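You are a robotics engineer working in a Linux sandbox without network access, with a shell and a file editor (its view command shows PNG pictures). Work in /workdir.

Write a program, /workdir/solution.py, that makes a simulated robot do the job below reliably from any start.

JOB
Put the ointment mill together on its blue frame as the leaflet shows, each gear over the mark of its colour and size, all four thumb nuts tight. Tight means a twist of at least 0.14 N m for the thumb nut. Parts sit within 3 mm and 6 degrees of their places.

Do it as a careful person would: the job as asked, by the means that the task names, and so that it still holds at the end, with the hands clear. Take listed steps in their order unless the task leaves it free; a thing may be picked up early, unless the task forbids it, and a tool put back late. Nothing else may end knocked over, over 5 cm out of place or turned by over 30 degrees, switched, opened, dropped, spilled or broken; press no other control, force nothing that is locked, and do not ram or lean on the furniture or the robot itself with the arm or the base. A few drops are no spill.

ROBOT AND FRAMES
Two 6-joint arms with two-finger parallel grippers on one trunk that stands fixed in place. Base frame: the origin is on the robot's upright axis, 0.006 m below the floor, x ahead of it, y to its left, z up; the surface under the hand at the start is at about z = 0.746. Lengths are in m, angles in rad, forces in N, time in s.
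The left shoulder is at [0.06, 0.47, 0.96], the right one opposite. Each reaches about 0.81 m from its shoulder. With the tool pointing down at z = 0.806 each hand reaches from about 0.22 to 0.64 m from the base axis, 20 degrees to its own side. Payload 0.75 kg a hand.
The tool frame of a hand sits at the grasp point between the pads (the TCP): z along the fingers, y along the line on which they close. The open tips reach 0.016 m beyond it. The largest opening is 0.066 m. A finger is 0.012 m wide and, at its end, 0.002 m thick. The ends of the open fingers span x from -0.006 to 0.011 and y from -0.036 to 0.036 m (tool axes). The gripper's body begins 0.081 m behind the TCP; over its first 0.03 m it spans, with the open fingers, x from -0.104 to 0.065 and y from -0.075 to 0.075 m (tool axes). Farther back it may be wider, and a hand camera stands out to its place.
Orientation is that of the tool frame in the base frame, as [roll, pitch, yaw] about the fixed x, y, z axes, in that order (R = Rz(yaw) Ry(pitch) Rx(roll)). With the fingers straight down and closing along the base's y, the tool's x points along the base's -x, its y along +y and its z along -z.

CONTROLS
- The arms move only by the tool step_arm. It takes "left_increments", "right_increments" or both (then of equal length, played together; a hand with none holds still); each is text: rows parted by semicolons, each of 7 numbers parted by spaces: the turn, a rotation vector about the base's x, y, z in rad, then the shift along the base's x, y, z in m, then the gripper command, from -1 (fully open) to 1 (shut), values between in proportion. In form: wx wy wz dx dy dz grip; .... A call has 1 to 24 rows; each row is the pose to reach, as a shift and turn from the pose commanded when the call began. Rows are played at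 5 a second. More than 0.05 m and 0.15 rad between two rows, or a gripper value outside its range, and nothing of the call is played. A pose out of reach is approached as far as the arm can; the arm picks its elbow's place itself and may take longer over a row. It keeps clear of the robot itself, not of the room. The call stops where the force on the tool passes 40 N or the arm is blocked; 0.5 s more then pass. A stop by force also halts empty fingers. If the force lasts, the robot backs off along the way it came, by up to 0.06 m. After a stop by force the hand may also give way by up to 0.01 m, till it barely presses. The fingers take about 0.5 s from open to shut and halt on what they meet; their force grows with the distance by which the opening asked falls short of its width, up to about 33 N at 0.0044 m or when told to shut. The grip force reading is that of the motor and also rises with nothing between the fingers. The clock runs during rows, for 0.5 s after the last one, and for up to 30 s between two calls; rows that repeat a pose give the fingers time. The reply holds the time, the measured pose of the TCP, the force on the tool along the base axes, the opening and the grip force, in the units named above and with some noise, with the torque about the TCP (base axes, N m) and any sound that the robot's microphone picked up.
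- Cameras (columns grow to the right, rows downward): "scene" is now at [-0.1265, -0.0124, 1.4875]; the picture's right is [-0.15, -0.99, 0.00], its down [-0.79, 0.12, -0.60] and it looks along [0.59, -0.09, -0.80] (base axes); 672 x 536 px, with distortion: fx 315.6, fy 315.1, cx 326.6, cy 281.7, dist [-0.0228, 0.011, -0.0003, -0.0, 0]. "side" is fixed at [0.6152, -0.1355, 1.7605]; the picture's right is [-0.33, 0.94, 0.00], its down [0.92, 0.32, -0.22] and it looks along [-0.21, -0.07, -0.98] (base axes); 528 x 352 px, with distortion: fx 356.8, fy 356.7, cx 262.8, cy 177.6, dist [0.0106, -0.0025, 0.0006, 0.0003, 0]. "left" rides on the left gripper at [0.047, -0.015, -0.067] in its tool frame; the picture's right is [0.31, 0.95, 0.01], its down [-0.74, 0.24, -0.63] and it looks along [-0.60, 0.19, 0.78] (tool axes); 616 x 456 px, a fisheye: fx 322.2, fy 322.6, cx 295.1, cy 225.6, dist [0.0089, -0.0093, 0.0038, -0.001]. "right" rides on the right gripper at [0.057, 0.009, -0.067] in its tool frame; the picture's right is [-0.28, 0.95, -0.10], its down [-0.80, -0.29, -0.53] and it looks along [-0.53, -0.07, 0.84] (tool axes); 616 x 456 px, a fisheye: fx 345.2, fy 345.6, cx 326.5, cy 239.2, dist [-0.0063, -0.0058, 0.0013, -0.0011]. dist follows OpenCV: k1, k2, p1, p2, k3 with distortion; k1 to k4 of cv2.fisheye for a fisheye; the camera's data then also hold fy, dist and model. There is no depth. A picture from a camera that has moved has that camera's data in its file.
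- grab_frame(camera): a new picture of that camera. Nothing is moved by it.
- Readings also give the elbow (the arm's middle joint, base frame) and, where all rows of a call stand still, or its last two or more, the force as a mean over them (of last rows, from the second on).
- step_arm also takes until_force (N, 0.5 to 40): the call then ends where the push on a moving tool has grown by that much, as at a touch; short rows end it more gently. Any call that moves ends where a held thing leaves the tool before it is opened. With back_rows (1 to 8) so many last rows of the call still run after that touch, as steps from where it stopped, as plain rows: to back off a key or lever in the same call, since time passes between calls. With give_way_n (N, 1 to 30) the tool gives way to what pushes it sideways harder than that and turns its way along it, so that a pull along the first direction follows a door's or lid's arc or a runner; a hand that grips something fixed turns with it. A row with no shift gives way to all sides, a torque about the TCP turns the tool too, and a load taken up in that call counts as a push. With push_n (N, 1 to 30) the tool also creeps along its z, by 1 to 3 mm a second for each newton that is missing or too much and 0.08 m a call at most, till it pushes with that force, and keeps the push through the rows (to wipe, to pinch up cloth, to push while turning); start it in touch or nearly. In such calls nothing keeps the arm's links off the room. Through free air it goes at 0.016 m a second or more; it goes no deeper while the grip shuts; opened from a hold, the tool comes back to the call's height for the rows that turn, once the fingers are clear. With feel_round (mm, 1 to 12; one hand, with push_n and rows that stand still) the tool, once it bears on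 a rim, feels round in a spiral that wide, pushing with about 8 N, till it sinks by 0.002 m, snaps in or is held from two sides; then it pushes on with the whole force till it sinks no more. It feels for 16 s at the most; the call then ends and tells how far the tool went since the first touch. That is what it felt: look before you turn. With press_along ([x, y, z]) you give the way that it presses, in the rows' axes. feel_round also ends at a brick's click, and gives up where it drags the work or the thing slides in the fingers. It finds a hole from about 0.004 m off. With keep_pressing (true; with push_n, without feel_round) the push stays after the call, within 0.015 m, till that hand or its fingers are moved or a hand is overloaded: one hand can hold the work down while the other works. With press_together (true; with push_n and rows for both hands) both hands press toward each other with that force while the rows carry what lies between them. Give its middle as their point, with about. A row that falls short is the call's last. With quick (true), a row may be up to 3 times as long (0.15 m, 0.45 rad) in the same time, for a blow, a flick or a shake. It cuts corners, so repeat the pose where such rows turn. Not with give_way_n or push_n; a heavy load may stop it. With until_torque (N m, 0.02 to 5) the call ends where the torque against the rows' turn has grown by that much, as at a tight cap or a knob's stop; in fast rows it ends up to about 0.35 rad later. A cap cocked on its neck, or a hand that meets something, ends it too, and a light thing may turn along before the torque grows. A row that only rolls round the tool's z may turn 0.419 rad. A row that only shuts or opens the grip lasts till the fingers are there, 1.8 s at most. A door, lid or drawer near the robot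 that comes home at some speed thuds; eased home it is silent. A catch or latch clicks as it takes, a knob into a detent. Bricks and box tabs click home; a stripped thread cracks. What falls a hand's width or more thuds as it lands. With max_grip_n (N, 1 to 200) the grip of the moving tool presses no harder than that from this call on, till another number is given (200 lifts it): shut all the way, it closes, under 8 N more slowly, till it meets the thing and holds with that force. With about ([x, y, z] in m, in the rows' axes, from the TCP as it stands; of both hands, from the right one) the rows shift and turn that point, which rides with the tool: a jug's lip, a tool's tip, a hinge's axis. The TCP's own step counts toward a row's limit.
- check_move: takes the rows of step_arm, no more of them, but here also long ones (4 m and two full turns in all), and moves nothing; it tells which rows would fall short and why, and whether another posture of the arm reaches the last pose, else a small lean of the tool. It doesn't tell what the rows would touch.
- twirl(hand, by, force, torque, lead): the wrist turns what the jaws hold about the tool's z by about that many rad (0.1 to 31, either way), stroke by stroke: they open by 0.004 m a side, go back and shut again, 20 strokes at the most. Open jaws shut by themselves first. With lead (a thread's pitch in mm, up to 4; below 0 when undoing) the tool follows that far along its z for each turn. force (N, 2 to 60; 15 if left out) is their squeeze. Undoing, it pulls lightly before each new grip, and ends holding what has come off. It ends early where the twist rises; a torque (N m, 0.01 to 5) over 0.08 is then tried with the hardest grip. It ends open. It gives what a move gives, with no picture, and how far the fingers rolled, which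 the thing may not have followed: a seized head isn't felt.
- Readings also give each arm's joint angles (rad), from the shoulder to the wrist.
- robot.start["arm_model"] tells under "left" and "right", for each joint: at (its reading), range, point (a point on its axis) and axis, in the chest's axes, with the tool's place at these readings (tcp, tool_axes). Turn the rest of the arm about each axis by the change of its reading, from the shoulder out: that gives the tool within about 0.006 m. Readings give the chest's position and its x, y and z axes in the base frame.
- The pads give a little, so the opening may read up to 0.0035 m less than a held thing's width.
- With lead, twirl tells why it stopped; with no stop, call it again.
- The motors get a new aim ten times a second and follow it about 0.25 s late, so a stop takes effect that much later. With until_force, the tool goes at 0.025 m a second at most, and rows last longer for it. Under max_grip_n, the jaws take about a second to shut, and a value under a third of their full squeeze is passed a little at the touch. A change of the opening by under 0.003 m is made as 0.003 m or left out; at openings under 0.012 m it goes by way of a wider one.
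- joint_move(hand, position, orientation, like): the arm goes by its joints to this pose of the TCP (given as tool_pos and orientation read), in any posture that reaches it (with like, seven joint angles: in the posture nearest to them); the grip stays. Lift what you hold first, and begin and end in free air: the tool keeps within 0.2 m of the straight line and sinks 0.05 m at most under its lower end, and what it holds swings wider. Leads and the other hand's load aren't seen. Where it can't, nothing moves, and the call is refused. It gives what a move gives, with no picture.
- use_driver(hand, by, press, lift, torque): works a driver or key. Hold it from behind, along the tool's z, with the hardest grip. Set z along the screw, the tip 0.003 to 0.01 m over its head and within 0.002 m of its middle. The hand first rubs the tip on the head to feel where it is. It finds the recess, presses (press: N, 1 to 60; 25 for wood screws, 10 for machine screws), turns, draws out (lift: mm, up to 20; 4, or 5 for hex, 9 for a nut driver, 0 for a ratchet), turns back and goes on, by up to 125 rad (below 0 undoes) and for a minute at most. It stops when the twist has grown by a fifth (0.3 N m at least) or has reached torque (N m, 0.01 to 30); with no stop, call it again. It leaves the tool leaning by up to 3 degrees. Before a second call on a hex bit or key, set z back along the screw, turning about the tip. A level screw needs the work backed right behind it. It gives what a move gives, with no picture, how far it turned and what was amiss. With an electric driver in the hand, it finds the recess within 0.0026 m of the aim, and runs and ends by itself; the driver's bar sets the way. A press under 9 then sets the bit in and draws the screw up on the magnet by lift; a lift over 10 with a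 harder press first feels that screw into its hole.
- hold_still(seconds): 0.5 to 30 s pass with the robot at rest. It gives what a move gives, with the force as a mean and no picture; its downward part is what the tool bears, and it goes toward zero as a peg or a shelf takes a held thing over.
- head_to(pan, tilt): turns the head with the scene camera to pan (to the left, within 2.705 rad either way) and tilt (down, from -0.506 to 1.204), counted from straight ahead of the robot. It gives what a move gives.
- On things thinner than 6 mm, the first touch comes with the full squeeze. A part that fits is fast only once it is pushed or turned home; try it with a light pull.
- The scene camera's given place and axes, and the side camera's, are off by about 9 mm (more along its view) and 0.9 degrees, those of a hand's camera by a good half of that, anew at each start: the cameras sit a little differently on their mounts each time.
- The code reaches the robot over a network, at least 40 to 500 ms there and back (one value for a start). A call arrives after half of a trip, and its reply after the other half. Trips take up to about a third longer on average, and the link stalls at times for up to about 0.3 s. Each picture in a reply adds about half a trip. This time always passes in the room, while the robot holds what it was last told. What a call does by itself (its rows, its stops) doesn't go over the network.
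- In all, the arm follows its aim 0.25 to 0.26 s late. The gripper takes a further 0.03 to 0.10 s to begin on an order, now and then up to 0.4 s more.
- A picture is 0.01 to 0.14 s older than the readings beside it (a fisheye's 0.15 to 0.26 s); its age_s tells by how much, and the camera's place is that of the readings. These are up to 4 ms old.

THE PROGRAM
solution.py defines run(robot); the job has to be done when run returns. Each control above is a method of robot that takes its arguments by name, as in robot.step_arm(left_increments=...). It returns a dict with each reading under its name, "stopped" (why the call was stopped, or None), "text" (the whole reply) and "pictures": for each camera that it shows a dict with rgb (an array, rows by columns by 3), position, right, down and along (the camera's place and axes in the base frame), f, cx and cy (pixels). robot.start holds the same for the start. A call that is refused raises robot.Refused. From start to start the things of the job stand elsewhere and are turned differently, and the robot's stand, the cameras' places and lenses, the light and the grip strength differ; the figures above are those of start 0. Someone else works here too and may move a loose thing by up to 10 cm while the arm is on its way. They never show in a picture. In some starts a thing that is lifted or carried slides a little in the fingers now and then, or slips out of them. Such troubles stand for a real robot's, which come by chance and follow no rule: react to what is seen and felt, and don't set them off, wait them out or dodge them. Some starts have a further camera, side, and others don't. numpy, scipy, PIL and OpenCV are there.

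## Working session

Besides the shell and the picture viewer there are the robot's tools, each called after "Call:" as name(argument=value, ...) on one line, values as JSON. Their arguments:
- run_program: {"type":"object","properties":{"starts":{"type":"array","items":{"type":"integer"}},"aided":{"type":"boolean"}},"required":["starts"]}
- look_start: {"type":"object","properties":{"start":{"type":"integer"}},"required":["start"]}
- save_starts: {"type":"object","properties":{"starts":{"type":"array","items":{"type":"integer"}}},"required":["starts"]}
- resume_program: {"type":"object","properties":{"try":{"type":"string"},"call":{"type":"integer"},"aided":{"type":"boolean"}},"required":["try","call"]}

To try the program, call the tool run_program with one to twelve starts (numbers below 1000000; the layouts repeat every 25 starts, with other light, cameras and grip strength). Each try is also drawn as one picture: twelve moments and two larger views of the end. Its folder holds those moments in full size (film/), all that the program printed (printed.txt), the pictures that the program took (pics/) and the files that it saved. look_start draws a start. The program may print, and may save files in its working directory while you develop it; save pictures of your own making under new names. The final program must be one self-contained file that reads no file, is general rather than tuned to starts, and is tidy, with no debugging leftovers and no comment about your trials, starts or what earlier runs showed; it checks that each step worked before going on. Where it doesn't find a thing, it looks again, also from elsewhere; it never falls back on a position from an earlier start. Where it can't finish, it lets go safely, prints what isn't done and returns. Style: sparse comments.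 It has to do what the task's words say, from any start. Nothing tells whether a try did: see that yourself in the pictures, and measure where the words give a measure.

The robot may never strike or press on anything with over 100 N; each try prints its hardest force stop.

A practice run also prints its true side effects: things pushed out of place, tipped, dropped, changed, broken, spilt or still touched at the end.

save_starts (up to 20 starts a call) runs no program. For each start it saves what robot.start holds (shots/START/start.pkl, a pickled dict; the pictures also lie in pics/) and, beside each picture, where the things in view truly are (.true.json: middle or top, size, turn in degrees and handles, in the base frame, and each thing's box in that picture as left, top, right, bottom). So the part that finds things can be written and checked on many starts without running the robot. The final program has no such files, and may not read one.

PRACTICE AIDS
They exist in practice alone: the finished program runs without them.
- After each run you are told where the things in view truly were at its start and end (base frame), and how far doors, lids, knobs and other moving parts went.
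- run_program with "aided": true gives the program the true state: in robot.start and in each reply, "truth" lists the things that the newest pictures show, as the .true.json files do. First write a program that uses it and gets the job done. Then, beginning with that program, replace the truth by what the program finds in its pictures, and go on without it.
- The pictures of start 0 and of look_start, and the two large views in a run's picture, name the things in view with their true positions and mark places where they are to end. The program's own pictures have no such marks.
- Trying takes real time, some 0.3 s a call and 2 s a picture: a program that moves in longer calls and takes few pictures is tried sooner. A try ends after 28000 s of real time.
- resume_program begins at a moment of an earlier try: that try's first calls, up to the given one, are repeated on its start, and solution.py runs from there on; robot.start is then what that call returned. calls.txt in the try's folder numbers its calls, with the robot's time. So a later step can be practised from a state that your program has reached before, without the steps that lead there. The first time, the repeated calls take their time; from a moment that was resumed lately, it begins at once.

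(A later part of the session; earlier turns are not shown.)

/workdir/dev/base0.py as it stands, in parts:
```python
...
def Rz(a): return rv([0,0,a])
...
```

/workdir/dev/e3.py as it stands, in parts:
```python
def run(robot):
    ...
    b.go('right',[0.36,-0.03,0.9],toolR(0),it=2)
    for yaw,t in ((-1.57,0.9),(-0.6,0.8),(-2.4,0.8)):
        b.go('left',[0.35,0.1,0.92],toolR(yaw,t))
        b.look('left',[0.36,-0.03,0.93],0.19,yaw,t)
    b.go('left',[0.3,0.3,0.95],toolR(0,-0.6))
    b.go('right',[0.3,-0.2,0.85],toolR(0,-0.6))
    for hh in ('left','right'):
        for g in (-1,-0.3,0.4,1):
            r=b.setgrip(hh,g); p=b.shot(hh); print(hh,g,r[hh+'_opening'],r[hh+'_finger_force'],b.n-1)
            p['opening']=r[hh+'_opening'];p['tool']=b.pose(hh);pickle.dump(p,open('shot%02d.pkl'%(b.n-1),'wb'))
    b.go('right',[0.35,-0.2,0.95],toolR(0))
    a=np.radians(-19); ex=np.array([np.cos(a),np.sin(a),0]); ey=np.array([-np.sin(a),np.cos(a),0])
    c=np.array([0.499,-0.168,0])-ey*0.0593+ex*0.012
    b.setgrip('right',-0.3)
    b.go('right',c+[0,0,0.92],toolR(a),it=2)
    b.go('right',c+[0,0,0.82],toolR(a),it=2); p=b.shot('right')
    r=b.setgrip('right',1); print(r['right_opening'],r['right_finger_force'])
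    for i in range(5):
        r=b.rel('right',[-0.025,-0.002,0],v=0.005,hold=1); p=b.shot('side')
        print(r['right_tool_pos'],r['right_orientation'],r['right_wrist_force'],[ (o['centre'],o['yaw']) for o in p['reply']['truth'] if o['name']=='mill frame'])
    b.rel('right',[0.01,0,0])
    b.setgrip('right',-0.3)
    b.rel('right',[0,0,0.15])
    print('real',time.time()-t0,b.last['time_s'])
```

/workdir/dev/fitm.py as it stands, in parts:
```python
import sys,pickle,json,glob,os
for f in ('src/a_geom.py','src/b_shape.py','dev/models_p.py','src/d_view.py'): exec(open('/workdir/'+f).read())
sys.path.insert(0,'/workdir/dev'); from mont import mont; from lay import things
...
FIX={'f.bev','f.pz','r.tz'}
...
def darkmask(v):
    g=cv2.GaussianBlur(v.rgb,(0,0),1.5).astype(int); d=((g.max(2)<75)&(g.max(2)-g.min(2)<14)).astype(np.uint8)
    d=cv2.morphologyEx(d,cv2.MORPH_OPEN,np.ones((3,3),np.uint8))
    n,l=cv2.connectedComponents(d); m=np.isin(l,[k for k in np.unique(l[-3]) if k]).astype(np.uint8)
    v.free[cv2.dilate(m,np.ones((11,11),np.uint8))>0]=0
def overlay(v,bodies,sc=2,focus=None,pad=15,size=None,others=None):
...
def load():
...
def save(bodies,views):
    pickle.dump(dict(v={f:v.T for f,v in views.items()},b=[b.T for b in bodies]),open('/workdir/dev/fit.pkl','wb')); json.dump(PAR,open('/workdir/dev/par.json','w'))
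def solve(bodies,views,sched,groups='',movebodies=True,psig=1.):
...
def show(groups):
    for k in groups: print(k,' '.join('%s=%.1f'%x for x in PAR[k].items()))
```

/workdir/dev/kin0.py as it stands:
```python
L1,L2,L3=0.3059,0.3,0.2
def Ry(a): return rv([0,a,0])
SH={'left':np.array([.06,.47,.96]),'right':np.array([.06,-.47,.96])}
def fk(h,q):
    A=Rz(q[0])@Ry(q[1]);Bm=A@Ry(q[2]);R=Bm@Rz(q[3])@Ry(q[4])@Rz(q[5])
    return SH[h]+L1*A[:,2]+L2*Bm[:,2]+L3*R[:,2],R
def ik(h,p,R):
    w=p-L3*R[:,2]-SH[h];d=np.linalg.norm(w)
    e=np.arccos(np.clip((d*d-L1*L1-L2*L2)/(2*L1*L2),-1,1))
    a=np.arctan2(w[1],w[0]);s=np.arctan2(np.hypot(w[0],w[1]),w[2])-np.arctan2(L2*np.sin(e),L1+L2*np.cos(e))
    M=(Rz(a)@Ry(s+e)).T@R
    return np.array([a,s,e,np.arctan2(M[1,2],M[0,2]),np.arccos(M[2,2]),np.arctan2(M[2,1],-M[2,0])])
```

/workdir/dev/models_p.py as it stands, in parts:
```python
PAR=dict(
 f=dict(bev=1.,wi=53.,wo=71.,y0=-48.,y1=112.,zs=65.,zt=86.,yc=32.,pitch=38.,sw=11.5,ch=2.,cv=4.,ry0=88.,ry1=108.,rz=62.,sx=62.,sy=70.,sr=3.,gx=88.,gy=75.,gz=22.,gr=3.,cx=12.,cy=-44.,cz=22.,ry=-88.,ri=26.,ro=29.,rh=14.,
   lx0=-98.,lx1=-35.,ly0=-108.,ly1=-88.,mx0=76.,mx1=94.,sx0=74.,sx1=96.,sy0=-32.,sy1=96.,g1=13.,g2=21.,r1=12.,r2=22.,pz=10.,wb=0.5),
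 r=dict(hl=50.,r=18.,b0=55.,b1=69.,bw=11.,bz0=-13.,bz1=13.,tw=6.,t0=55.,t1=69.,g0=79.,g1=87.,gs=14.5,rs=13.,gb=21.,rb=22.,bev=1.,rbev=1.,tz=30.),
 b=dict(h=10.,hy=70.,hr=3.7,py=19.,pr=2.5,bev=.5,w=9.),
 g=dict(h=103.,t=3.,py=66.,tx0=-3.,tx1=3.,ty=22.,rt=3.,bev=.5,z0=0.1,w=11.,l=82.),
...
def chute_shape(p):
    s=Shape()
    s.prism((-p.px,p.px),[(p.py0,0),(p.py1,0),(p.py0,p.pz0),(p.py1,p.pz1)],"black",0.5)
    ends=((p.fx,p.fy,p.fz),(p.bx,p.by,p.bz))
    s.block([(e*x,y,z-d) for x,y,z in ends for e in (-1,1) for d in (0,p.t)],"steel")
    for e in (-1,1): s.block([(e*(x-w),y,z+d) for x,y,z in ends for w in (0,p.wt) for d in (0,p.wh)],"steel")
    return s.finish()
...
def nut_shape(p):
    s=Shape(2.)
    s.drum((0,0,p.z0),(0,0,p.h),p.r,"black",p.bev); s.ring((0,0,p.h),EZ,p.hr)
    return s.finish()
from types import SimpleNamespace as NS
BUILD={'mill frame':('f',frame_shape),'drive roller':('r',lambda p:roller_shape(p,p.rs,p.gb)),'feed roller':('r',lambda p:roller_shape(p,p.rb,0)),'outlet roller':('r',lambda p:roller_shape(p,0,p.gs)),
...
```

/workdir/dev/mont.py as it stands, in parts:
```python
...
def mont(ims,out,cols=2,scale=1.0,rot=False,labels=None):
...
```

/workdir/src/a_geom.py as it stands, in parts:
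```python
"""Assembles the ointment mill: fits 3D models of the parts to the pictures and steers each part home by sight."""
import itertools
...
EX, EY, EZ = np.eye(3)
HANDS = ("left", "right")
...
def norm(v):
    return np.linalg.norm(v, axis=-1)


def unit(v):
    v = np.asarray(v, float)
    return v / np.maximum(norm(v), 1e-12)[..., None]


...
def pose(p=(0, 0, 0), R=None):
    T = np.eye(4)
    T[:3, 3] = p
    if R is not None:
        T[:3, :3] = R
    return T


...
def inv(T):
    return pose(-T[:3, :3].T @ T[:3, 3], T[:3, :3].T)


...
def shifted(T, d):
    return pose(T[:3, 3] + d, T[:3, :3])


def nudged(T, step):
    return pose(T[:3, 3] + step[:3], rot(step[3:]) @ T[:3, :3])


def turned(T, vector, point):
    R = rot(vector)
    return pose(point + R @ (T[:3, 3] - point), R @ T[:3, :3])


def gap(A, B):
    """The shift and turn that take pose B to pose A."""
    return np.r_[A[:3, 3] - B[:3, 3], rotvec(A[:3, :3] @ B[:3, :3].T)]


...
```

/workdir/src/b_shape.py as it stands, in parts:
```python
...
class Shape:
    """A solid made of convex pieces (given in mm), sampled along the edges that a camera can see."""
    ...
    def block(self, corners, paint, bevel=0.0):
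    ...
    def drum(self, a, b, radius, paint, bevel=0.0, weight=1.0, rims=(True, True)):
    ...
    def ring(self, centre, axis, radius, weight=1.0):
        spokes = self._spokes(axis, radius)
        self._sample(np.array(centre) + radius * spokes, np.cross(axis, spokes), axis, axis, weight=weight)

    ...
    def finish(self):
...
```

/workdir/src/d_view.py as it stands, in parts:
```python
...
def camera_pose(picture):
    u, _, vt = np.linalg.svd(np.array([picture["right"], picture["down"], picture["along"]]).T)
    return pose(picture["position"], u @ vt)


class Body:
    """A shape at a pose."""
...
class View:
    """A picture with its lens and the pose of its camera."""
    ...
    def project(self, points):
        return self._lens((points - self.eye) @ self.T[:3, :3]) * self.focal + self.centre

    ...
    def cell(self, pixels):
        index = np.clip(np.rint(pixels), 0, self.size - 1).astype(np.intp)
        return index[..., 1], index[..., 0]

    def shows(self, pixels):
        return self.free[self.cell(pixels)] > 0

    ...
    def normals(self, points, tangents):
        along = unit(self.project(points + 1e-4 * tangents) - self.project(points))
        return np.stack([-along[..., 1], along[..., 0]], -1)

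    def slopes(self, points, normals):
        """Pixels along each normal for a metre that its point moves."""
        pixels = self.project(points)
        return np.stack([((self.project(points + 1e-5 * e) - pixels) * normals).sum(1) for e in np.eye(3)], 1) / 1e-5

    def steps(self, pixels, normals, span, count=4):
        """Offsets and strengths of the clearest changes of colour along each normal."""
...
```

View /workdir/tmp/m.png

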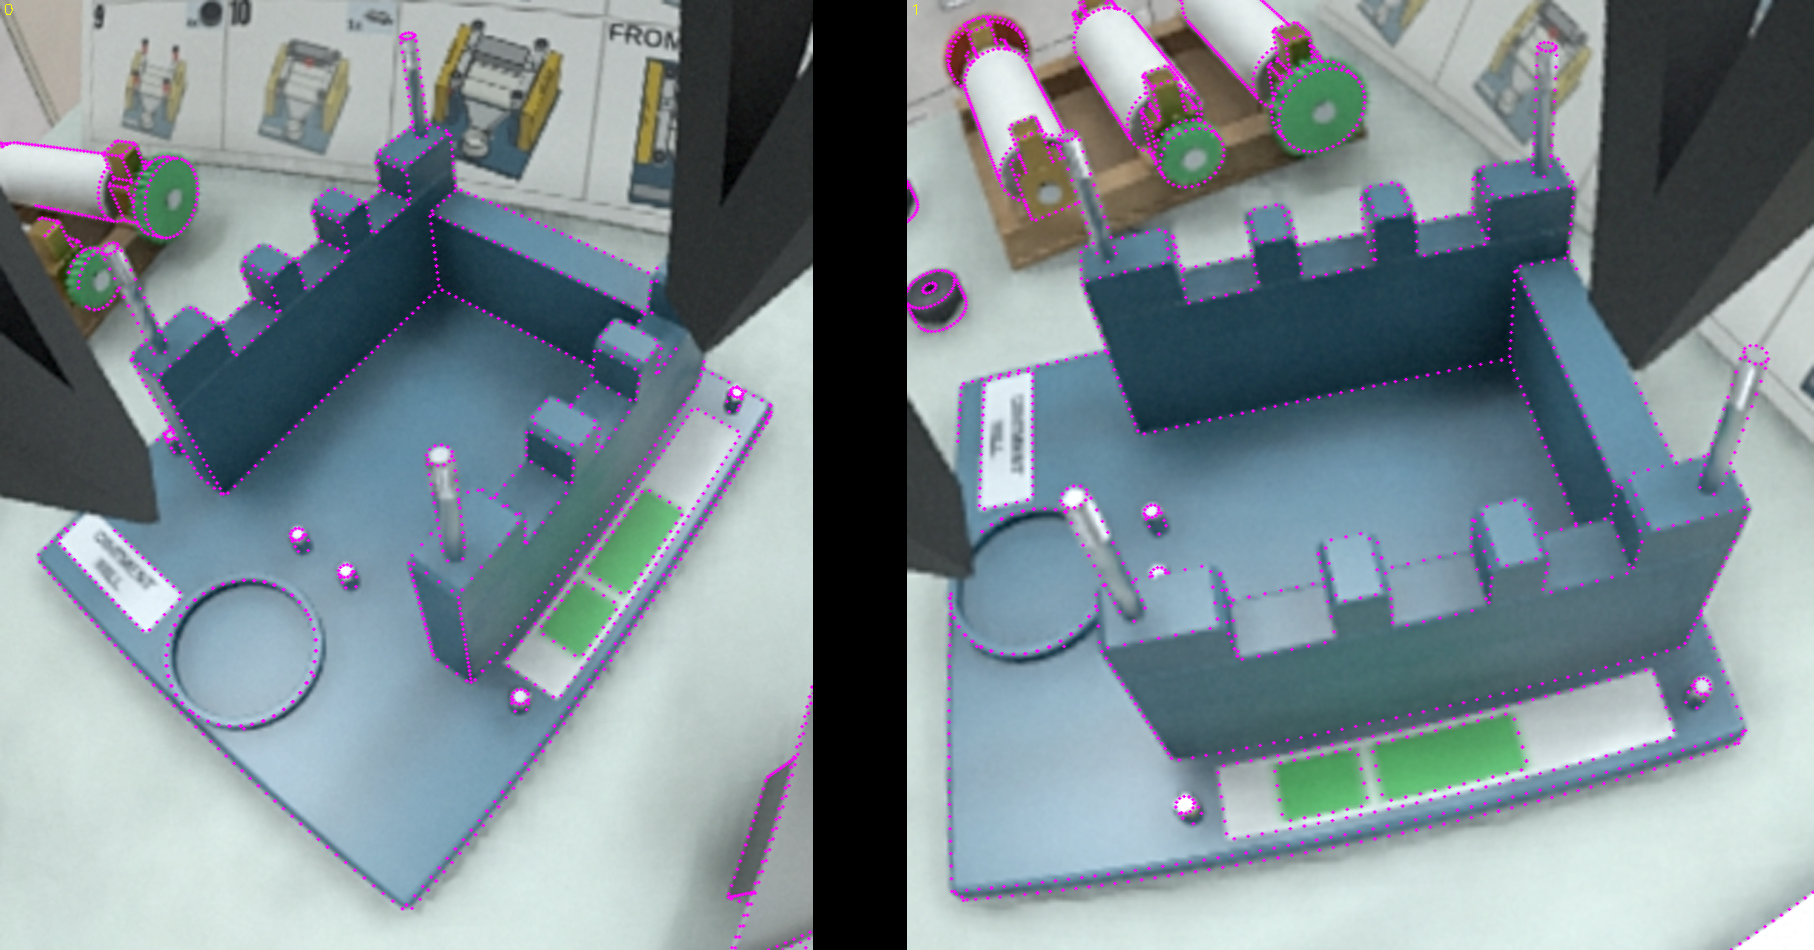

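```bash
cd /workdir; export OMP_NUM_THREADS=1 OPENBLAS_NUM_THREADS=1; rm tmp/m.png
cat > tmp/t.py <<'EOF'
exec(open('dev/fitm.py').read())
bodies,views=load()
F='runs/005_start0/shot%02d.pkl'
N=lambda n,k=0:[b for b in bodies if b.name==n][k]
mont([overlay(views[F%i],[N(n,k)],focus=N(n,k),size=(520,400),pad=8,others=bodies) for i,n,k in ((5,'outlet roller',0),(2,'feed roller',0),(7,'thumb nut',2),(15,'outlet chute',0),(17,'outlet chute',0),(18,'outlet chute',0),(14,'hopper',0),(28,'gear guard',0),(22,'gear guard',0))],'tmp/m.png',cols=3,rot=True)
EOF
time python3 tmp/t.py
```

```text
real	0m1.631s
user	0m1.410s
sys	0m0.191s
```

View /workdir/tmp/m.png

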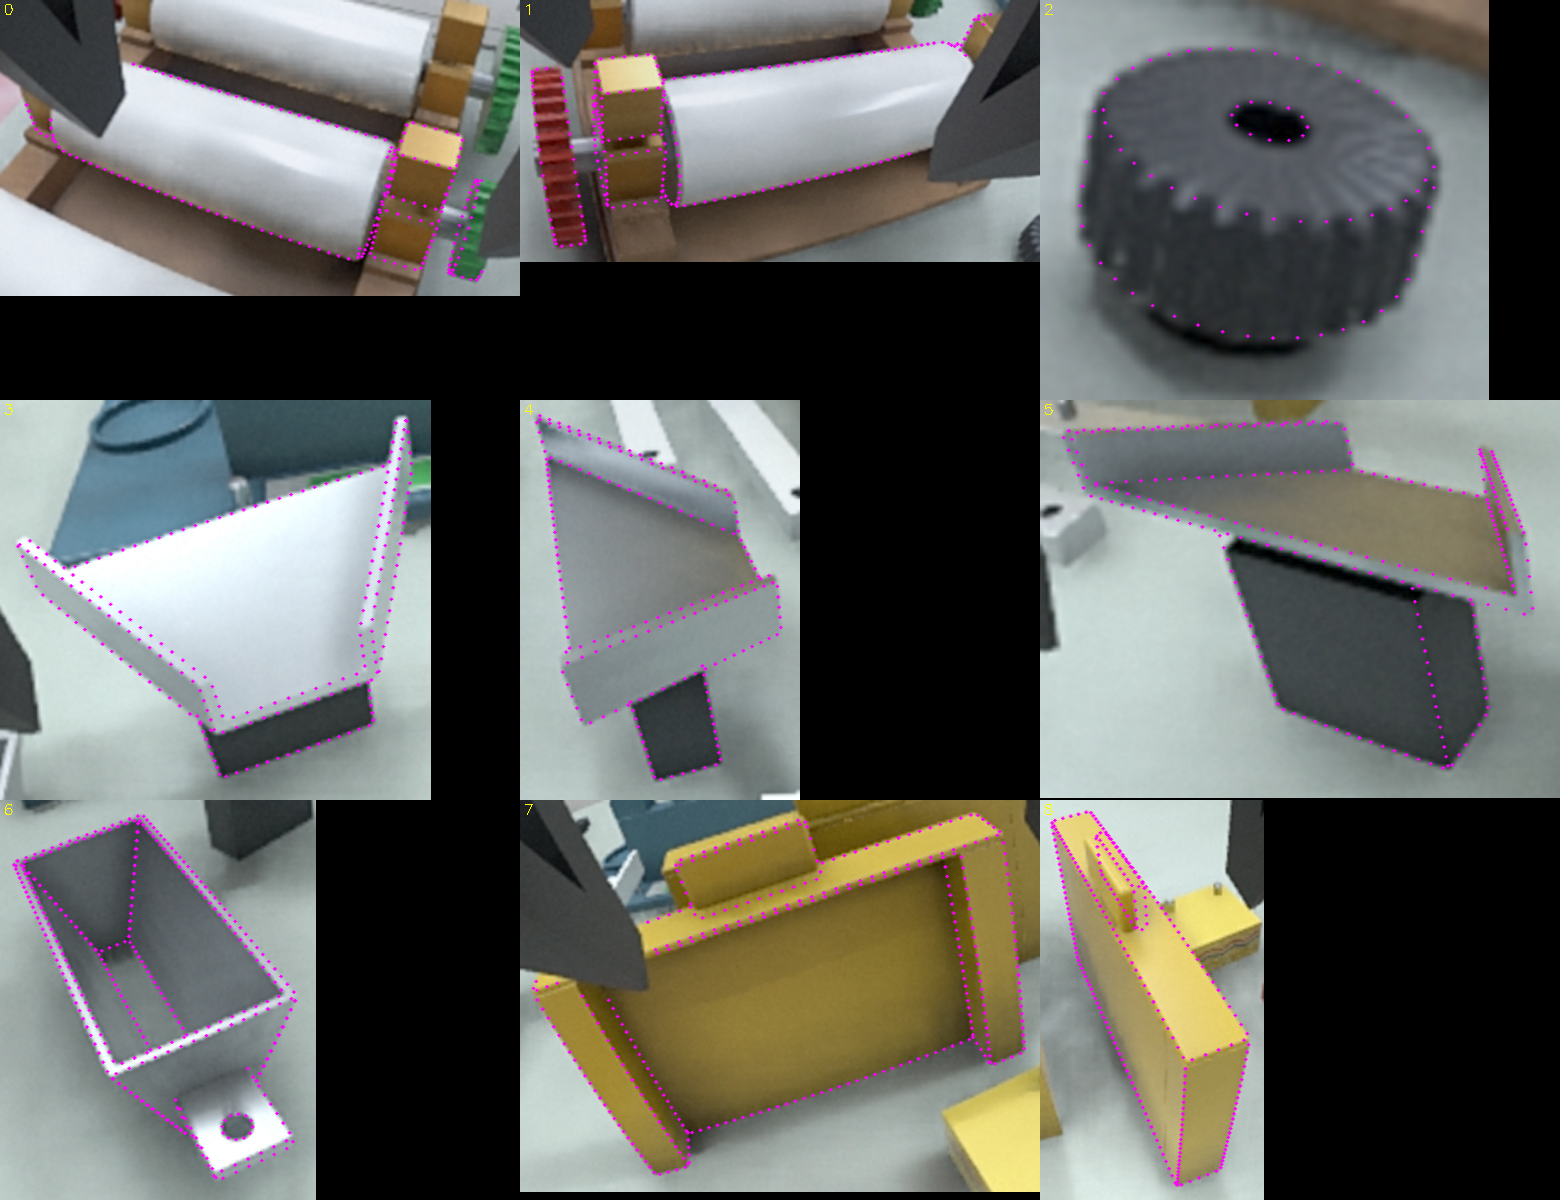

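```bash
cd /workdir; export OMP_NUM_THREADS=1 OPENBLAS_NUM_THREADS=1; rm tmp/m.png
python3 - <<'EOF'
s=open('dev/models_p.py').read()
s=s.replace("for e in (-1,1): s.block([(e*(x-w),y,z+d) for x,y,z in ends for w in (0,p.wt) for d in (0,p.wh)],\"steel\")","for e in (-1,1): s.block([(e*(x-w),y,z+d) for (x,y,z),wh in zip(ends,(p.wh0,p.wh)) for w in (0,p.wt) for d in (0,wh)],\"steel\")").replace("wh=11.,","wh=11.,wh0=12.,")
s=s.replace("s.ring((0,0,p.h),EZ,p.hr)\n    return s.finish()\nfrom","s.ring((0,0,p.h),EZ,p.hr); s.drum((0,0,0),(0,0,p.z0),p.cr,'black',rims=(True,False))\n    return s.finish()\nfrom").replace("z0=0.))","z0=0.,cr=8.))")
open('dev/models_p.py','w').write(s)
EOF
cat > tmp/t.py <<'EOF'
exec(open('dev/fitm.py').read())
bodies,views=load()
PAR['g'].update(tx0=2,tx1=8,rt=3,h=101); PAR['c'].update(pz0=42,pz1=42); PAR['n'].update(bev=1.2,z0=4.5,r=12.6)
FIX|={'g.rt','n.h'}
print(solve(bodies,views.values(),[(6,(3,2)),(5,(2,1.5)),(4,(1.5,1)),(3,(1,.8))],'gcn',psig=.6)); show('gcn'); save(bodies,views)
for b in bodies: print(b.name,gap(b.T,b.T0)*[1e3,1e3,1e3,57,57,57])
EOF
python3 tmp/t.py
cat > dev/fing.py <<'EOF'
exec(open('dev/fitm.py').read())
from scipy.optimize import least_squares
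def toolT(r,h): return pose(r[h+'_tool_pos'],Rotation.from_euler('xyz',r[h+'_orientation']).as_matrix())
D=[]
for i in range(25):
    s=pickle.load(open(f'shots/{i}/start.pkl','rb'))
    for h in HANDS:
        p=s['pictures'][h]; v=View(p,inv(toolT(s,h))@camera_pose(p)); v.T0=v.T.copy(); v.g=s[h+'_opening']; v.k=len(D); D.append(v)
for n in range(3,11):
    p=pickle.load(open('runs/006_start0/shot%02d.pkl'%n,'rb')); k=HANDS.index(p['cam']); v=View(p,D[k].T.copy()); v.T0=v.T.copy(); v.g=p['opening']; v.k=k; D.append(v)
EOF
cat > tmp/t.py <<'EOF'
exec(open('dev/fing.py').read())
M=np.array([np.r_[v.T[:3,3]*1000,v.T[:3,2],v.T[:3,0]] for v in D[:50]]); print(M.min(0),M.max(0),M.mean(0),M.std(0),sep='\n')
def finger(e):
    s=Shape(2.); s.block([(a*x,e*y,z) for a in (-1,1) for x,y,z in ((5,0,16),(5,2,16),(15,0,-40),(15,22,-40))],'black'); return s.finish()
mont([overlay(v,[Body(finger(e),pose(EY*e*v.g/2)) for e in (-1,1)],sc=.75) for v in (D[k] for k in (50,51,52,55,56,57,4,7,12))],'tmp/m.png',cols=3,rot=True)
EOF
python3 tmp/t.py
```

```text
0.7281461342031176
g h=101.1 t=3.4 py=65.7 tx0=3.3 tx1=8.6 ty=21.6 rt=3.0 bev=1.2 z0=0.2 w=11.1 l=82.0
c px=21.8 py0=-3.5 py1=14.0 pz0=41.6 pz1=42.8 fx=18.6 bx=48.6 fz=41.0 bz=61.3 t=3.3 wh=11.9 wh0=11.9 wt=2.6 fy=-22.7 by=21.3
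n r=13.1 h=16.4 hr=2.9 bev=2.4 z0=5.0 cr=7.4
catch pot [-0.36 -0.11  0.   -0.   -0.    0.  ]
clamp bar [-0.11  0.07  0.   -0.    0.   -0.12]
clamp bar [ 0.22 -0.52  0.   -0.   -0.    0.24]
drive roller [-0.14 -0.13  0.03 -0.14 -0.2   0.11]
feed roller [-0.06  0.    0.56  0.06 -0.26  0.18]
gear guard [ 0.14 -0.48 -0.    0.   -0.   -0.25]
gear guard [ 0.17 -0.33  0.    0.    0.   -0.36]
hopper [-0.38 -0.48  0.    0.   -0.   -0.43]
mill frame [ 0.54  0.26 -0.    0.   -0.    0.43]
outlet chute [ 0.04 -0.02  0.    0.   -0.   -0.34]
outlet roller [ 0.17  0.68 -0.   -0.1  -0.2   0.15]
thumb nut [ 0.13  0.24  0.   -0.    0.    0.  ]
thumb nut [-0.24  0.43  0.   -0.   -0.    0.  ]
thumb nut [-0.11 -0.04 -0.   -0.   -0.   -0.  ]
thumb nut [-0.06  0.71  0.   -0.    0.    0.  ]
[ 43.57 -19.25 -69.84  -0.65  -0.22   0.75  -0.34   0.94  -0.1 ]
[ 58.97  18.91 -63.1   -0.5    0.22   0.85   0.33   0.99   0.1 ]
[ 50.18  -0.31 -66.59  -0.57  -0.     0.8   -0.     0.96  -0.  ]
[ 3.69 14.44  1.89  0.04  0.15  0.03  0.26  0.01  0.05]
```

View /workdir/tmp/m.png

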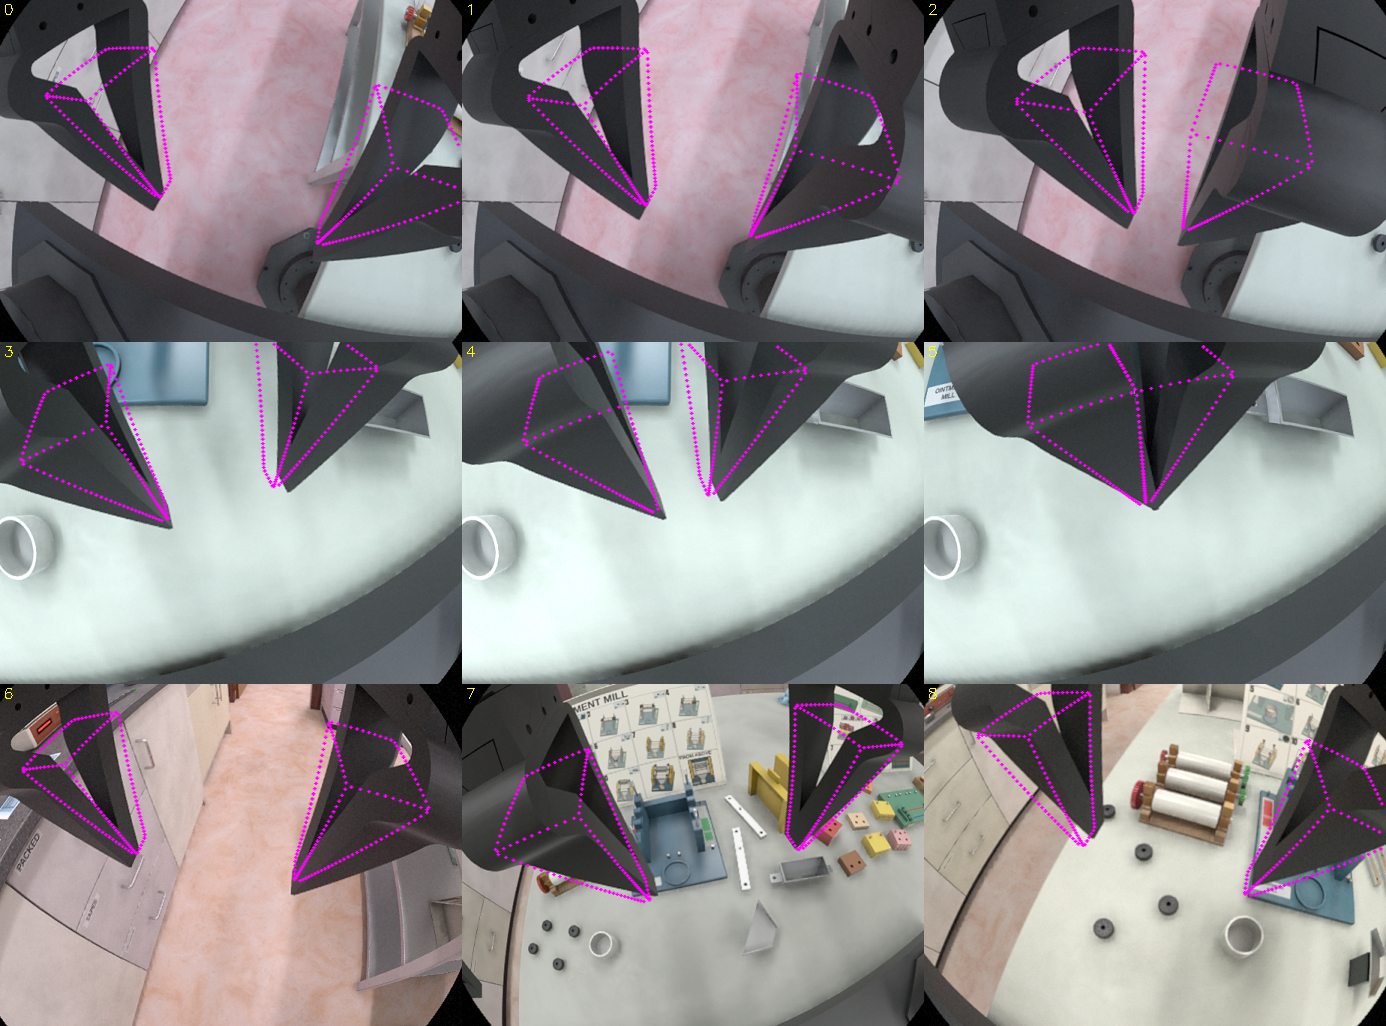

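```bash
cd /workdir; export OMP_NUM_THREADS=1 OPENBLAS_NUM_THREADS=1; rm tmp/m.png
cat > tmp/t.py <<'EOF'
exec(open('dev/fing.py').read())
def lines(p,e,g):
    a0,b0,a1,b1,t0,t1,y0,y1,zt=p
    L=[((-b0,y0,zt),(-b1,y1,-22)),((a0,t0,zt),(a1,t1,-22)),((a0,y0,zt),(a1,y1,-22)),((-b0,y0,zt),(a0,y0,zt)),((a0,y0,zt),(a0,t0,zt))]
    V=np.array([q for l in L for q in l]+[(-b1,t1,-22),(-b0,t0,zt)])
    return (np.array(L)*MM+[0,g/2,0])*[1,e,1],(V*MM+[0,g/2,0])*[1,e,1]
NS_=(14,14,14,5,1)
def pts(p,v):
    P=[];T=[];S=[]
    for e in (-1,1):
        L,V=lines(p,e,v.g)
        for (a,b),n in zip(L,NS_):
            nn=unit(np.cross(a-v.eye,b-v.eye)); d=(V-v.eye)@nn
            s=-1 if d.min()>-1e-6 else 1 if d.max()<1e-6 else 0
            P.append(a+(np.arange(n)[:,None]+.5)/n*(b-a));T+=[unit(b-a)]*n;S+=[nn*s]*n
    return np.vstack(P),np.array(T),np.array(S)
p=np.array([5,5,12,12,2,15,0,0,16.])
for v in D: v.gray=cv2.GaussianBlur(np.log(v.rgb.max(2)+10.).astype(np.float32),(0,0),1.2)
G=np.array(list(itertools.product(np.arange(-9,9.1,.75),np.arange(-9,9.1,.75),np.arange(-9,9.1,1.5))))*MM
for k in range(50):
    sc=0
    for v in D:
        if v.k!=k or v.g<.01: continue
        P,T,S=pts(p,v);m=norm(S)>0;P=P[m];S=S[m]
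        u=v.project(P[None]-G[:,None]);n=unit(v.project(P+S*1e-4)-v.project(P))
        sc=sc+np.clip(v.gray[v.cell(u+3*n)]-v.gray[v.cell(u-3*n)],-.3,.8).mean(1)
    for v in D:
        if v.k==k: v.T=shifted(v.T0,G[sc.argmax()])
for it,(span,sig) in enumerate(((10,5),(8,3),(6,2),(4,1),(4,1),(3,.6),(3,.6))):
    N=300+len(p);H=np.zeros((N,N));b=np.zeros(N);R=[]
    for v in D:
        if v.g<.01: continue
        P,T,S=pts(p,v);m=norm(S)>0;n=v.normals(P,T);g=v.slopes(P,n);o,st=v.steps(v.project(P),n,span)
        l=st**2/(st**2+100)*np.exp(-.5*(o/sig)**2);k=l.argmax(1);ar=np.arange(len(k));w=l[ar,k]*m/sig**2*.3;o=o[ar,k]
        J=np.zeros((len(P),N));J[:,6*v.k:6*v.k+6]=-np.c_[g,np.cross(P-v.eye,g)]
        for i in range(len(p)): J[:,300+i]=((pts(p+np.eye(len(p))[i]*.01,v)[0]-P)*g).sum(1)/.01
        H+=J.T@(J*w[:,None]);b+=J.T@(w*o);R.append(l[ar,k][m].mean())
    sg=np.r_[np.tile([.003]*3+[.006]*3,50),np.ones(len(p))*2];x0=np.r_[np.concatenate([gap(v.T0,v.T) for v in D[:50]]),np.zeros(len(p))]
    x=np.linalg.solve(H+np.diag(sg**-2),b+x0/sg**2);p+=x[300:]
    for v in D: v.T=nudged(v.T,x[6*v.k:6*v.k+6])
print(p,np.array(R)); E=np.array([gap(v.T,v.T0)*[1e3,1e3,1e3,57,57,57] for v in D[:50]]); print(E.mean(0),E.std(0),abs(E).max(0),E[:2],sep='\n')
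print(np.sqrt(np.diag(np.linalg.inv(H+np.diag(sg**-2))))[[0,1,2,3,4,5,24,25,26,27,28,29,*range(300,N)]]*np.r_[[1e3,1e3,1e3,57,57,57]*2,np.ones(len(p))])
pickle.dump([v.T for v in D],open('dev/mounts.pkl','wb'))
ims=[]
for e in (-1,1):
    X=np.stack(np.meshgrid(np.arange(-45,45.),np.arange(-15,50.),np.arange(-85,20.),indexing='ij'),-1);cnt=np.zeros(X.shape[:3]);seen=cnt.copy()
    for v in D:
        u=v.project((X*MM+[0,v.g/2,0])*[1,e,1]);s=v.shows(u);ref=np.median(v.gray[v.cell(v.project(np.array([[9,e*(v.g*500+6),z] for z in range(-20,-10)])*MM))])
        cnt+=s&(v.gray[v.cell(u)]>ref+.9);seen+=s
    occ=np.where(cnt>=1,255,np.where(seen>0,0,128)).astype(np.uint8)
    ims+=[cv2.cvtColor(occ[:,15+y].T.copy(),8) for y in (-2,1,6,12,18,24,32)]+[cv2.cvtColor(occ[45+x].T.copy(),8) for x in (10,20,27)]
mont(ims,'tmp/m.png',cols=10,scale=2,labels=['y-2','y1','y6','y12','y18','y24','y32','x10','x20','x27']*2)
EOF
time python3 tmp/t.py
```

```text
[ 8.76  1.12 16.42 13.9   1.64 17.48  0.01  3.42 15.26] [0.88 0.84 0.88 0.76 0.94 0.85 0.83 0.82 0.78 0.74 0.68 0.44 0.8  0.77 0.87 0.83 0.83 0.72 0.91 0.82 0.83 0.74 0.87 0.82 0.32 0.92 0.87 0.77 0.87 0.8  0.89 0.81 0.91 0.79 0.39 0.39 0.92 0.76 0.78
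 0.75 0.83 0.82 0.68 0.83 0.86 0.83 0.87 0.89 0.83 0.81 0.78 0.76 0.69 0.89 0.92 0.84]
[ 0.    0.24 -0.   -0.01  0.   -0.02]
[3.72 2.95 4.17 0.23 0.19 0.26]
[8.54 6.3  9.74 0.57 0.41 0.61]
[[-2.52  0.43 -2.37  0.57 -0.05 -0.19]
 [-3.81  2.52  5.39  0.28  0.04  0.17]]
[0.42 0.26 0.46 0.15 0.14 0.09 0.48 0.48 0.52 0.23 0.21 0.18 0.4  0.41 0.41 0.44 0.11 0.31 0.06 0.09 0.44]
real	0m11.975s
user	0m10.966s
sys	0m0.987s
```

View /workdir/tmp/m.png

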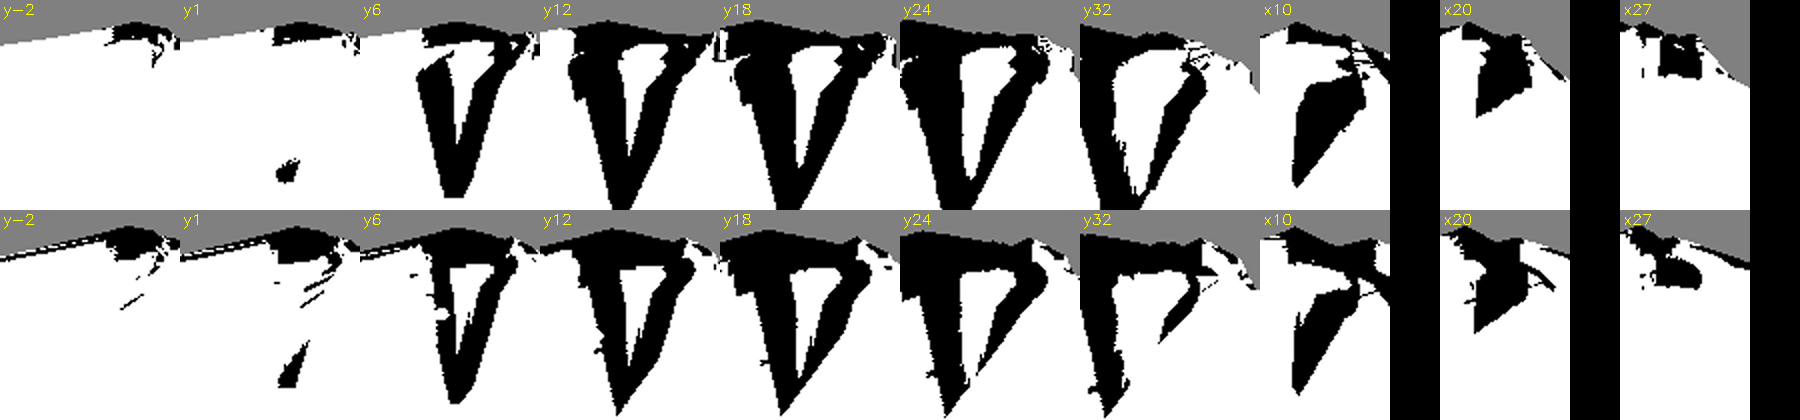

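```bash
cd /workdir; export OMP_NUM_THREADS=1 OPENBLAS_NUM_THREADS=1
cat > tmp/t.py <<'EOF'
exec(open('dev/fing.py').read())
rv=rot;Rz=lambda a:rot(EZ*a);exec(open('dev/kin0.py').read())
bodies,views=load(); M=pickle.load(open('dev/mounts.pkl','rb'))
for k,h in enumerate(HANDS):
    V=[(f,v) for f,v in sorted(views.items()) if pickle.load(open(f,'rb'))['cam']==h]
    Q=[]
    for f,v in V: T=v.T0@inv(D[k].T0); Q.append(ik(h,T[:3,3],T[:3,:3]))
    def pred(x,q):
        p,R=fk(h,q);A=Rz(q[0]);ex=A[:,0]
        t3=np.sin(q[1]+q[2])+.3*R[:,2]@ex;t2=t3+1.3*np.sin(q[1])
        qq=q+x[:6]+np.array([0,x[6]*(t2-1.8),x[7]*(t3-1),x[8]*(R[:,2]@A[:,1]),x[9]*(R[:,2]@ex),0])
        p,R=fk(h,qq);T=turned(pose(p,R),np.r_[x[10:12],0],SH[h]);return shifted(T,x[12:15])@nudged(M[k],x[15:21])
    sg=np.r_[[.04]*6,[.02]*4,[.005]*2,[.002]*3,[.0007]*3,[.003]*3]
    def res(x): return np.r_[np.concatenate([gap(v.T,pred(x,q))/([.001]*3+[.005]*3) for (f,v),q in zip(V,Q)]),x/sg]
    s=least_squares(res,np.zeros(21),x_scale=sg); print(h,s.x*1000)
    for (f,v),q in zip(V,Q):
        T=v.T@inv(nudged(M[k],s.x[15:21]));P=pred(s.x,q)@inv(nudged(M[k],s.x[15:21]))
        print(f[5:8],f[-6:-4],q,gap(T,P)*[1e3,1e3,1e3,57,57,57],(1000*(ik(h,T[:3,3],T[:3,:3])-ik(h,P[:3,3],P[:3,:3]))).round())
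EOF
time python3 tmp/t.py
```

```text
left [  9.29 -15.28  30.44 -46.13 -53.07 -28.    -0.43  36.95 -15.03   4.13   4.54  -4.81  -3.27   2.37  -0.98   0.52  -0.16   0.33   0.63   1.42  -0.17]
005 00 [-0.79  1.1   0.52 -0.    1.52 -0.73] [ 0.76  1.28  0.7  -0.14 -0.13  0.17] [ 3. -6. 10. -0. -7. -0.]
005 01 [-0.95  0.89  1.26  0.56  0.76 -1.23] [ 0.95 -1.46  1.44  0.12 -0.1  -0.17] [ -1.   2. -10.  -2.   7.   7.]
005 02 [-0.67  0.75  1.34 -0.11  0.77  0.19] [ 0.91  0.09 -0.47 -0.18 -0.32  0.13] [  1.  -0.   4.   0. -10.  -1.]
005 04 [-0.57  1.02  0.67 -0.01  1.45  1.08] [ 0.36  0.22  0.81 -0.15 -0.08  0.1 ] [ 1. -2.  1. -1. -2. -0.]
005 05 [-0.82  1.42  0.02  0.22  1.64 -0.75] [-0.14 -2.78  1.56 -0.34 -0.14 -0.25] [ -2.   9. -24.  -3.   8.   3.]
005 06 [-0.72  1.14  0.79 -0.26  1.5  -0.67] [-1.53  0.96 -0.74 -0.13  0.03  0.09] [  0.  -7.  17.  -3. -11.   3.]
005 07 [-0.96  0.86  1.44  0.38  0.72 -1.22] [-0.16  1.05 -0.29  0.17  0.18  0.05] [ 1. -0.  0. -3.  3.  3.]
005 08 [-1.14  1.23  0.5  -0.08  1.61 -0.34] [-0.02  0.01 -0.42 -0.12  0.1   0.08] [ 1. -1.  4. -3. -4.  0.]
005 09 [-1.25  0.84  1.39  0.21  0.67 -0.59] [-0.18 -1.5   0.86  0.19  0.09  0.04] [ -1.   3. -11.  -2.  11.   1.]
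005 10 [-1.03  1.01  0.71  0.01  1.18 -0.02] [-1.44  2.66 -3.99  0.74  0.23 -0.01] [-1.  1. 10.  4.  3. -2.]
right [  3.85  -1.56   0.5  -13.64  14.78  32.7   -0.28  -2.3    0.62  -0.71   0.64  -0.11   2.75   0.54  -0.68  -0.07   0.21   0.14   3.48  -1.06  -0.04]
004 02 [0.59 1.09 0.26 0.18 2.05 0.66] [-0.42 -0.04 -0.29 -0.12  0.08  0.03] [ 1. -0.  1. -1.  1.  0.]
004 03 [ 0.78  0.55  1.29 -0.07  1.26  0.79] [-0.37 -0.03  0.34 -0.    0.06  0.05] [ 0. -1.  0.  1.  1. -1.]
004 04 [ 0.59  0.43  1.44  0.04  1.18 -0.11] [-0.15  0.09  0.27 -0.05  0.05 -0.01] [ 1.  0. -1. -0.  2.  1.]
004 05 [ 0.41  0.52  1.28  0.12  1.28 -1.02] [-0.02 -0.29  0.2   0.03  0.01  0.02] [-1. -1.  0.  1.  0. -1.]
004 06 [ 0.83  0.86  0.74 -0.11  1.56  1.53] [-0.05  0.11  0.24 -0.06  0.07  0.06] [ 0.  2. -4.  0.  3. -1.]
005 12 [0.21 0.4  1.81 0.23 1.36 0.4 ] [ 0.25 -0.13  0.02  0.04 -0.02  0.  ] [-1.  0. -1.  0. -0. -1.]
005 13 [ 0.74  0.09  2.42 -0.5   0.55  1.47] [ 0.03 -0.06 -0.02 -0.02  0.09 -0.16] [-1.  1. -1.  3.  2. -1.]
005 14 [-0.13  0.03  2.38  0.47  0.73 -1.69] [ 0.07  0.36  0.21  0.04 -0.02  0.09] [ 1. -0. -0.  1.  1. -1.]
005 15 [ 0.05  0.39  1.89  0.41  0.86 -1.72] [ 0.08 -0.25  0.14 -0.01 -0.08  0.05] [-1. -1.  0. -0. -0. -2.]
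005 16 [ 0.6   0.63  1.52 -0.39  1.34 -0.75] [-0.1  -0.39 -0.01  0.04  0.15  0.07] [-1. -0.  0.  1.  0. -4.]
005 17 [ 0.55  0.24  2.15 -0.33  0.55  0.82] [-0.06 -0.25 -0.05 -0.    0.06 -0.02] [-1. -0.  0.  1.  1. -2.]
005 18 [ 0.79  0.42  1.85 -0.47  0.94  1.87] [-0.28 -0.18 -0.15 -0.06  0.04  0.04] [ 0.  0.  1. -0.  0. -0.]
005 19 [ 0.69  0.66  1.39 -0.25  1.29  2.29] [ 0.15 -0.31 -0.05 -0.04  0.01  0.04] [-0.  0.  0. -1.  0. -1.]
005 20 [0.18 1.19 0.33 0.09 1.99 0.21] [-0.01 -0.   -0.57 -0.05  0.04 -0.17] [-0.  1.  1.  0. -1.  3.]
005 21 [ 0.28  0.46  1.67 -0.08  0.85  0.32] [ 0.31 -0.   -0.03  0.    0.01 -0.01] [-0.  1. -1.  0.  1. -0.]
005 22 [ 0.06  0.21  1.89 -0.03  0.75  0.08] [ 0.16 -0.14 -0.23  0.04 -0.14 -0.02] [-1. -0.  2.  1. -4. -1.]
005 23 [0.03 1.02 0.59 0.01 1.92 0.03] [ 0.3   0.33 -0.06 -0.05 -0.03 -0.06] [ 1.  1. -2. -0.  0.  2.]
005 24 [ 0.34  0.47  1.54 -0.33  1.06  1.28] [-0.17  0.16  0.01 -0.03 -0.04 -0.02] [ 1. -0.  1. -1. -0.  2.]
005 25 [ 0.35  0.85  0.89 -0.31  1.51  1.96] [ 0.25 -0.02 -0.15 -0.02  0.01 -0.01] [-0.  1. -2. -0.  1. -0.]
005 26 [0.03 0.49 1.39 0.01 1.3  0.04] [ 0.16  0.17 -0.49 -0.01 -0.06 -0.07] [ 0.  0.  1. -0. -3.  2.]
005 27 [-0.35  0.37  1.72  0.48  0.95 -1.4 ] [-0.25  0.08 -0.05  0.02 -0.17  0.01] [-1. -2.  3.  3. -3. -4.]
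005 28 [-0.42  0.9   0.95  0.47  1.53 -2.06] [-0.02  0.42 -0.03 -0.03 -0.11 -0.02] [ 1. -2.  4.  1. -4. -1.]
005 30 [ 0.6   0.87  0.72  0.01  1.56 -0.64] [-0.11 -0.37 -0.03 -0.03  0.01 -0.05] [-0. -1.  2. -0. -1.  1.]
005 31 [ 0.61  1.    0.99  0.    1.17 -0.64] [ 0.78  0.27  1.02 -0.01 -0.13 -0.06] [ 0.  0. -4. -1.  2.  2.]
real	0m2.792s
user	0m2.334s
sys	0m0.445s
```

```bash
cd /workdir; export OMP_NUM_THREADS=1 OPENBLAS_NUM_THREADS=1; rm -f tmp/m.png
cat > tmp/t.py <<'EOF'
exec(open('dev/fing.py').read())
rv=rot;Rz=lambda a:rot(EZ*a);exec(open('dev/kin0.py').read())
bodies,views=load(); M=pickle.load(open('dev/mounts.pkl','rb'))
k=0;h='left'
def pred(x,q):
    p,R=fk(h,q+x[:6]);T=turned(pose(p,R),np.r_[x[10:12],0],SH[h]);return shifted(T,x[12:15])@nudged(M[k],x[15:21])
def getq(v): T=v.T0@inv(D[k].T0); return ik(h,T[:3,3],T[:3,:3])
V=[(f,v) for f,v in sorted(views.items()) if pickle.load(open(f,'rb'))['cam']==h]
for it in range(3):
    sg=np.r_[[.01]*3,[.04]*3,[.02]*4,[.001]*2,[.002]*3,[.0007]*3,[.003]*3]
    def res(x): return np.r_[np.concatenate([gap(v.T,pred(x,getq(v)))/([.001]*3+[.005]*3) for (f,v) in V]),x/sg]
    s=least_squares(res,np.zeros(21),x_scale=sg,loss='soft_l1'); print(h,s.x*1000)
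    V=[]
    for f in ['runs/005_start0/shot%02d.pkl'%i for i in range(12)]+['runs/006_start0/shot%02d.pkl'%i for i in range(3)]:
        p=pickle.load(open(f,'rb')); v=View(p,camera_pose(p)); v.T0=v.T.copy(); darkmask(v); v.T=P=pred(s.x,getq(v))
        sc=solve(bodies,[v],[(8,(4,3)),(5,(2,1)),(3,(1,))],movebodies=False)
        if it==2: print(f[5:8],f[-6:-4],round(sc,2),getq(v),gap(v.T,P)*[1e3,1e3,1e3,57,57,57])
        if sc>.5: V.append((f,v))
        views[f]=v
mont([overlay(views['runs/005_start0/shot%02d.pkl'%i],bodies,sc=1.2) for i in (3,11)],'tmp/m.png',rot=True)
EOF
time python3 tmp/t.py
```

```text
left [ 10.36  -7.13  15.42 -42.08 -48.51 -29.11  -0.     0.     0.     0.     0.26  -0.36  -5.07   3.35  -0.36   0.17  -0.09   0.    -0.03   1.19  -0.11]
left [ 12.75  -5.82  14.17 -41.74 -51.76 -26.55   0.    -0.    -0.    -0.     0.5   -0.48  -6.63   2.87   0.5   -0.09   0.02   0.23  -1.05   2.32  -0.12]
left [ 13.36  -5.    14.4  -41.59 -53.23 -25.84  -0.    -0.    -0.    -0.     0.46  -0.4   -6.91   2.59   0.86  -0.09   0.14   0.27  -0.92   1.6   -0.21]
005 00 0.79 [-0.79  1.1   0.52 -0.    1.52 -0.73] [-0.12  0.48  0.01  0.05  0.01  0.08]
005 01 0.79 [-0.95  0.89  1.26  0.56  0.76 -1.23] [ 0.24 -0.78  0.38  0.14  0.15  0.02]
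005 02 0.75 [-0.67  0.75  1.34 -0.11  0.77  0.19] [-0.61  0.67 -1.49  0.01 -0.14  0.07]
005 03 0.76 [-0.33  0.91  1.12 -0.6   1.06  1.59] [ 0.09  0.25  1.57  0.07 -0.1  -0.01]
005 04 0.76 [-0.57  1.02  0.67 -0.01  1.45  1.08] [-0.07 -0.2   0.83  0.03  0.18  0.01]
005 05 0.55 [-0.82  1.42  0.02  0.22  1.64 -0.75] [-0.9  -0.14  0.28 -0.92 -0.15 -0.8 ]
005 06 0.69 [-0.72  1.14  0.79 -0.26  1.5  -0.67] [-1.16 -0.11 -0.26  0.21 -0.52  0.06]
005 07 0.74 [-0.96  0.86  1.44  0.38  0.72 -1.22] [0.81 0.38 0.25 0.03 0.13 0.25]
005 08 0.77 [-1.14  1.23  0.5  -0.08  1.61 -0.34] [ 0.26  0.73 -0.98  0.1   0.12  0.02]
005 09 0.72 [-1.25  0.84  1.39  0.21  0.67 -0.59] [ 0.05  0.19 -0.04  0.32  0.21  0.14]
005 10 0.36 [-1.03  1.01  0.71  0.01  1.18 -0.02] [-2.46  4.3   2.47  0.58 -0.4  -0.28]
005 11 0.56 [-0.82  1.29  0.07 -0.23  1.54  0.69] [ 1.15 -0.97 -1.95 -1.45 -0.61  0.23]
006 00 0.76 [-0.7   0.44  1.81 -1.29  0.68  1.86] [-0.68  0.14  0.52  0.48 -0.05 -0.14]
006 01 0.72 [-0.91  0.34  1.95 -0.89  0.04  0.91] [ 0.23 -0.41  0.19 -0.16  0.05 -0.06]
006 02 0.78 [-0.59  1.1   0.53 -0.81  1.72  1.77] [-0.53  0.28 -0.06 -0.08 -0.13 -0.06]
real	0m29.277s
user	0m28.532s
sys	0m0.591s
```

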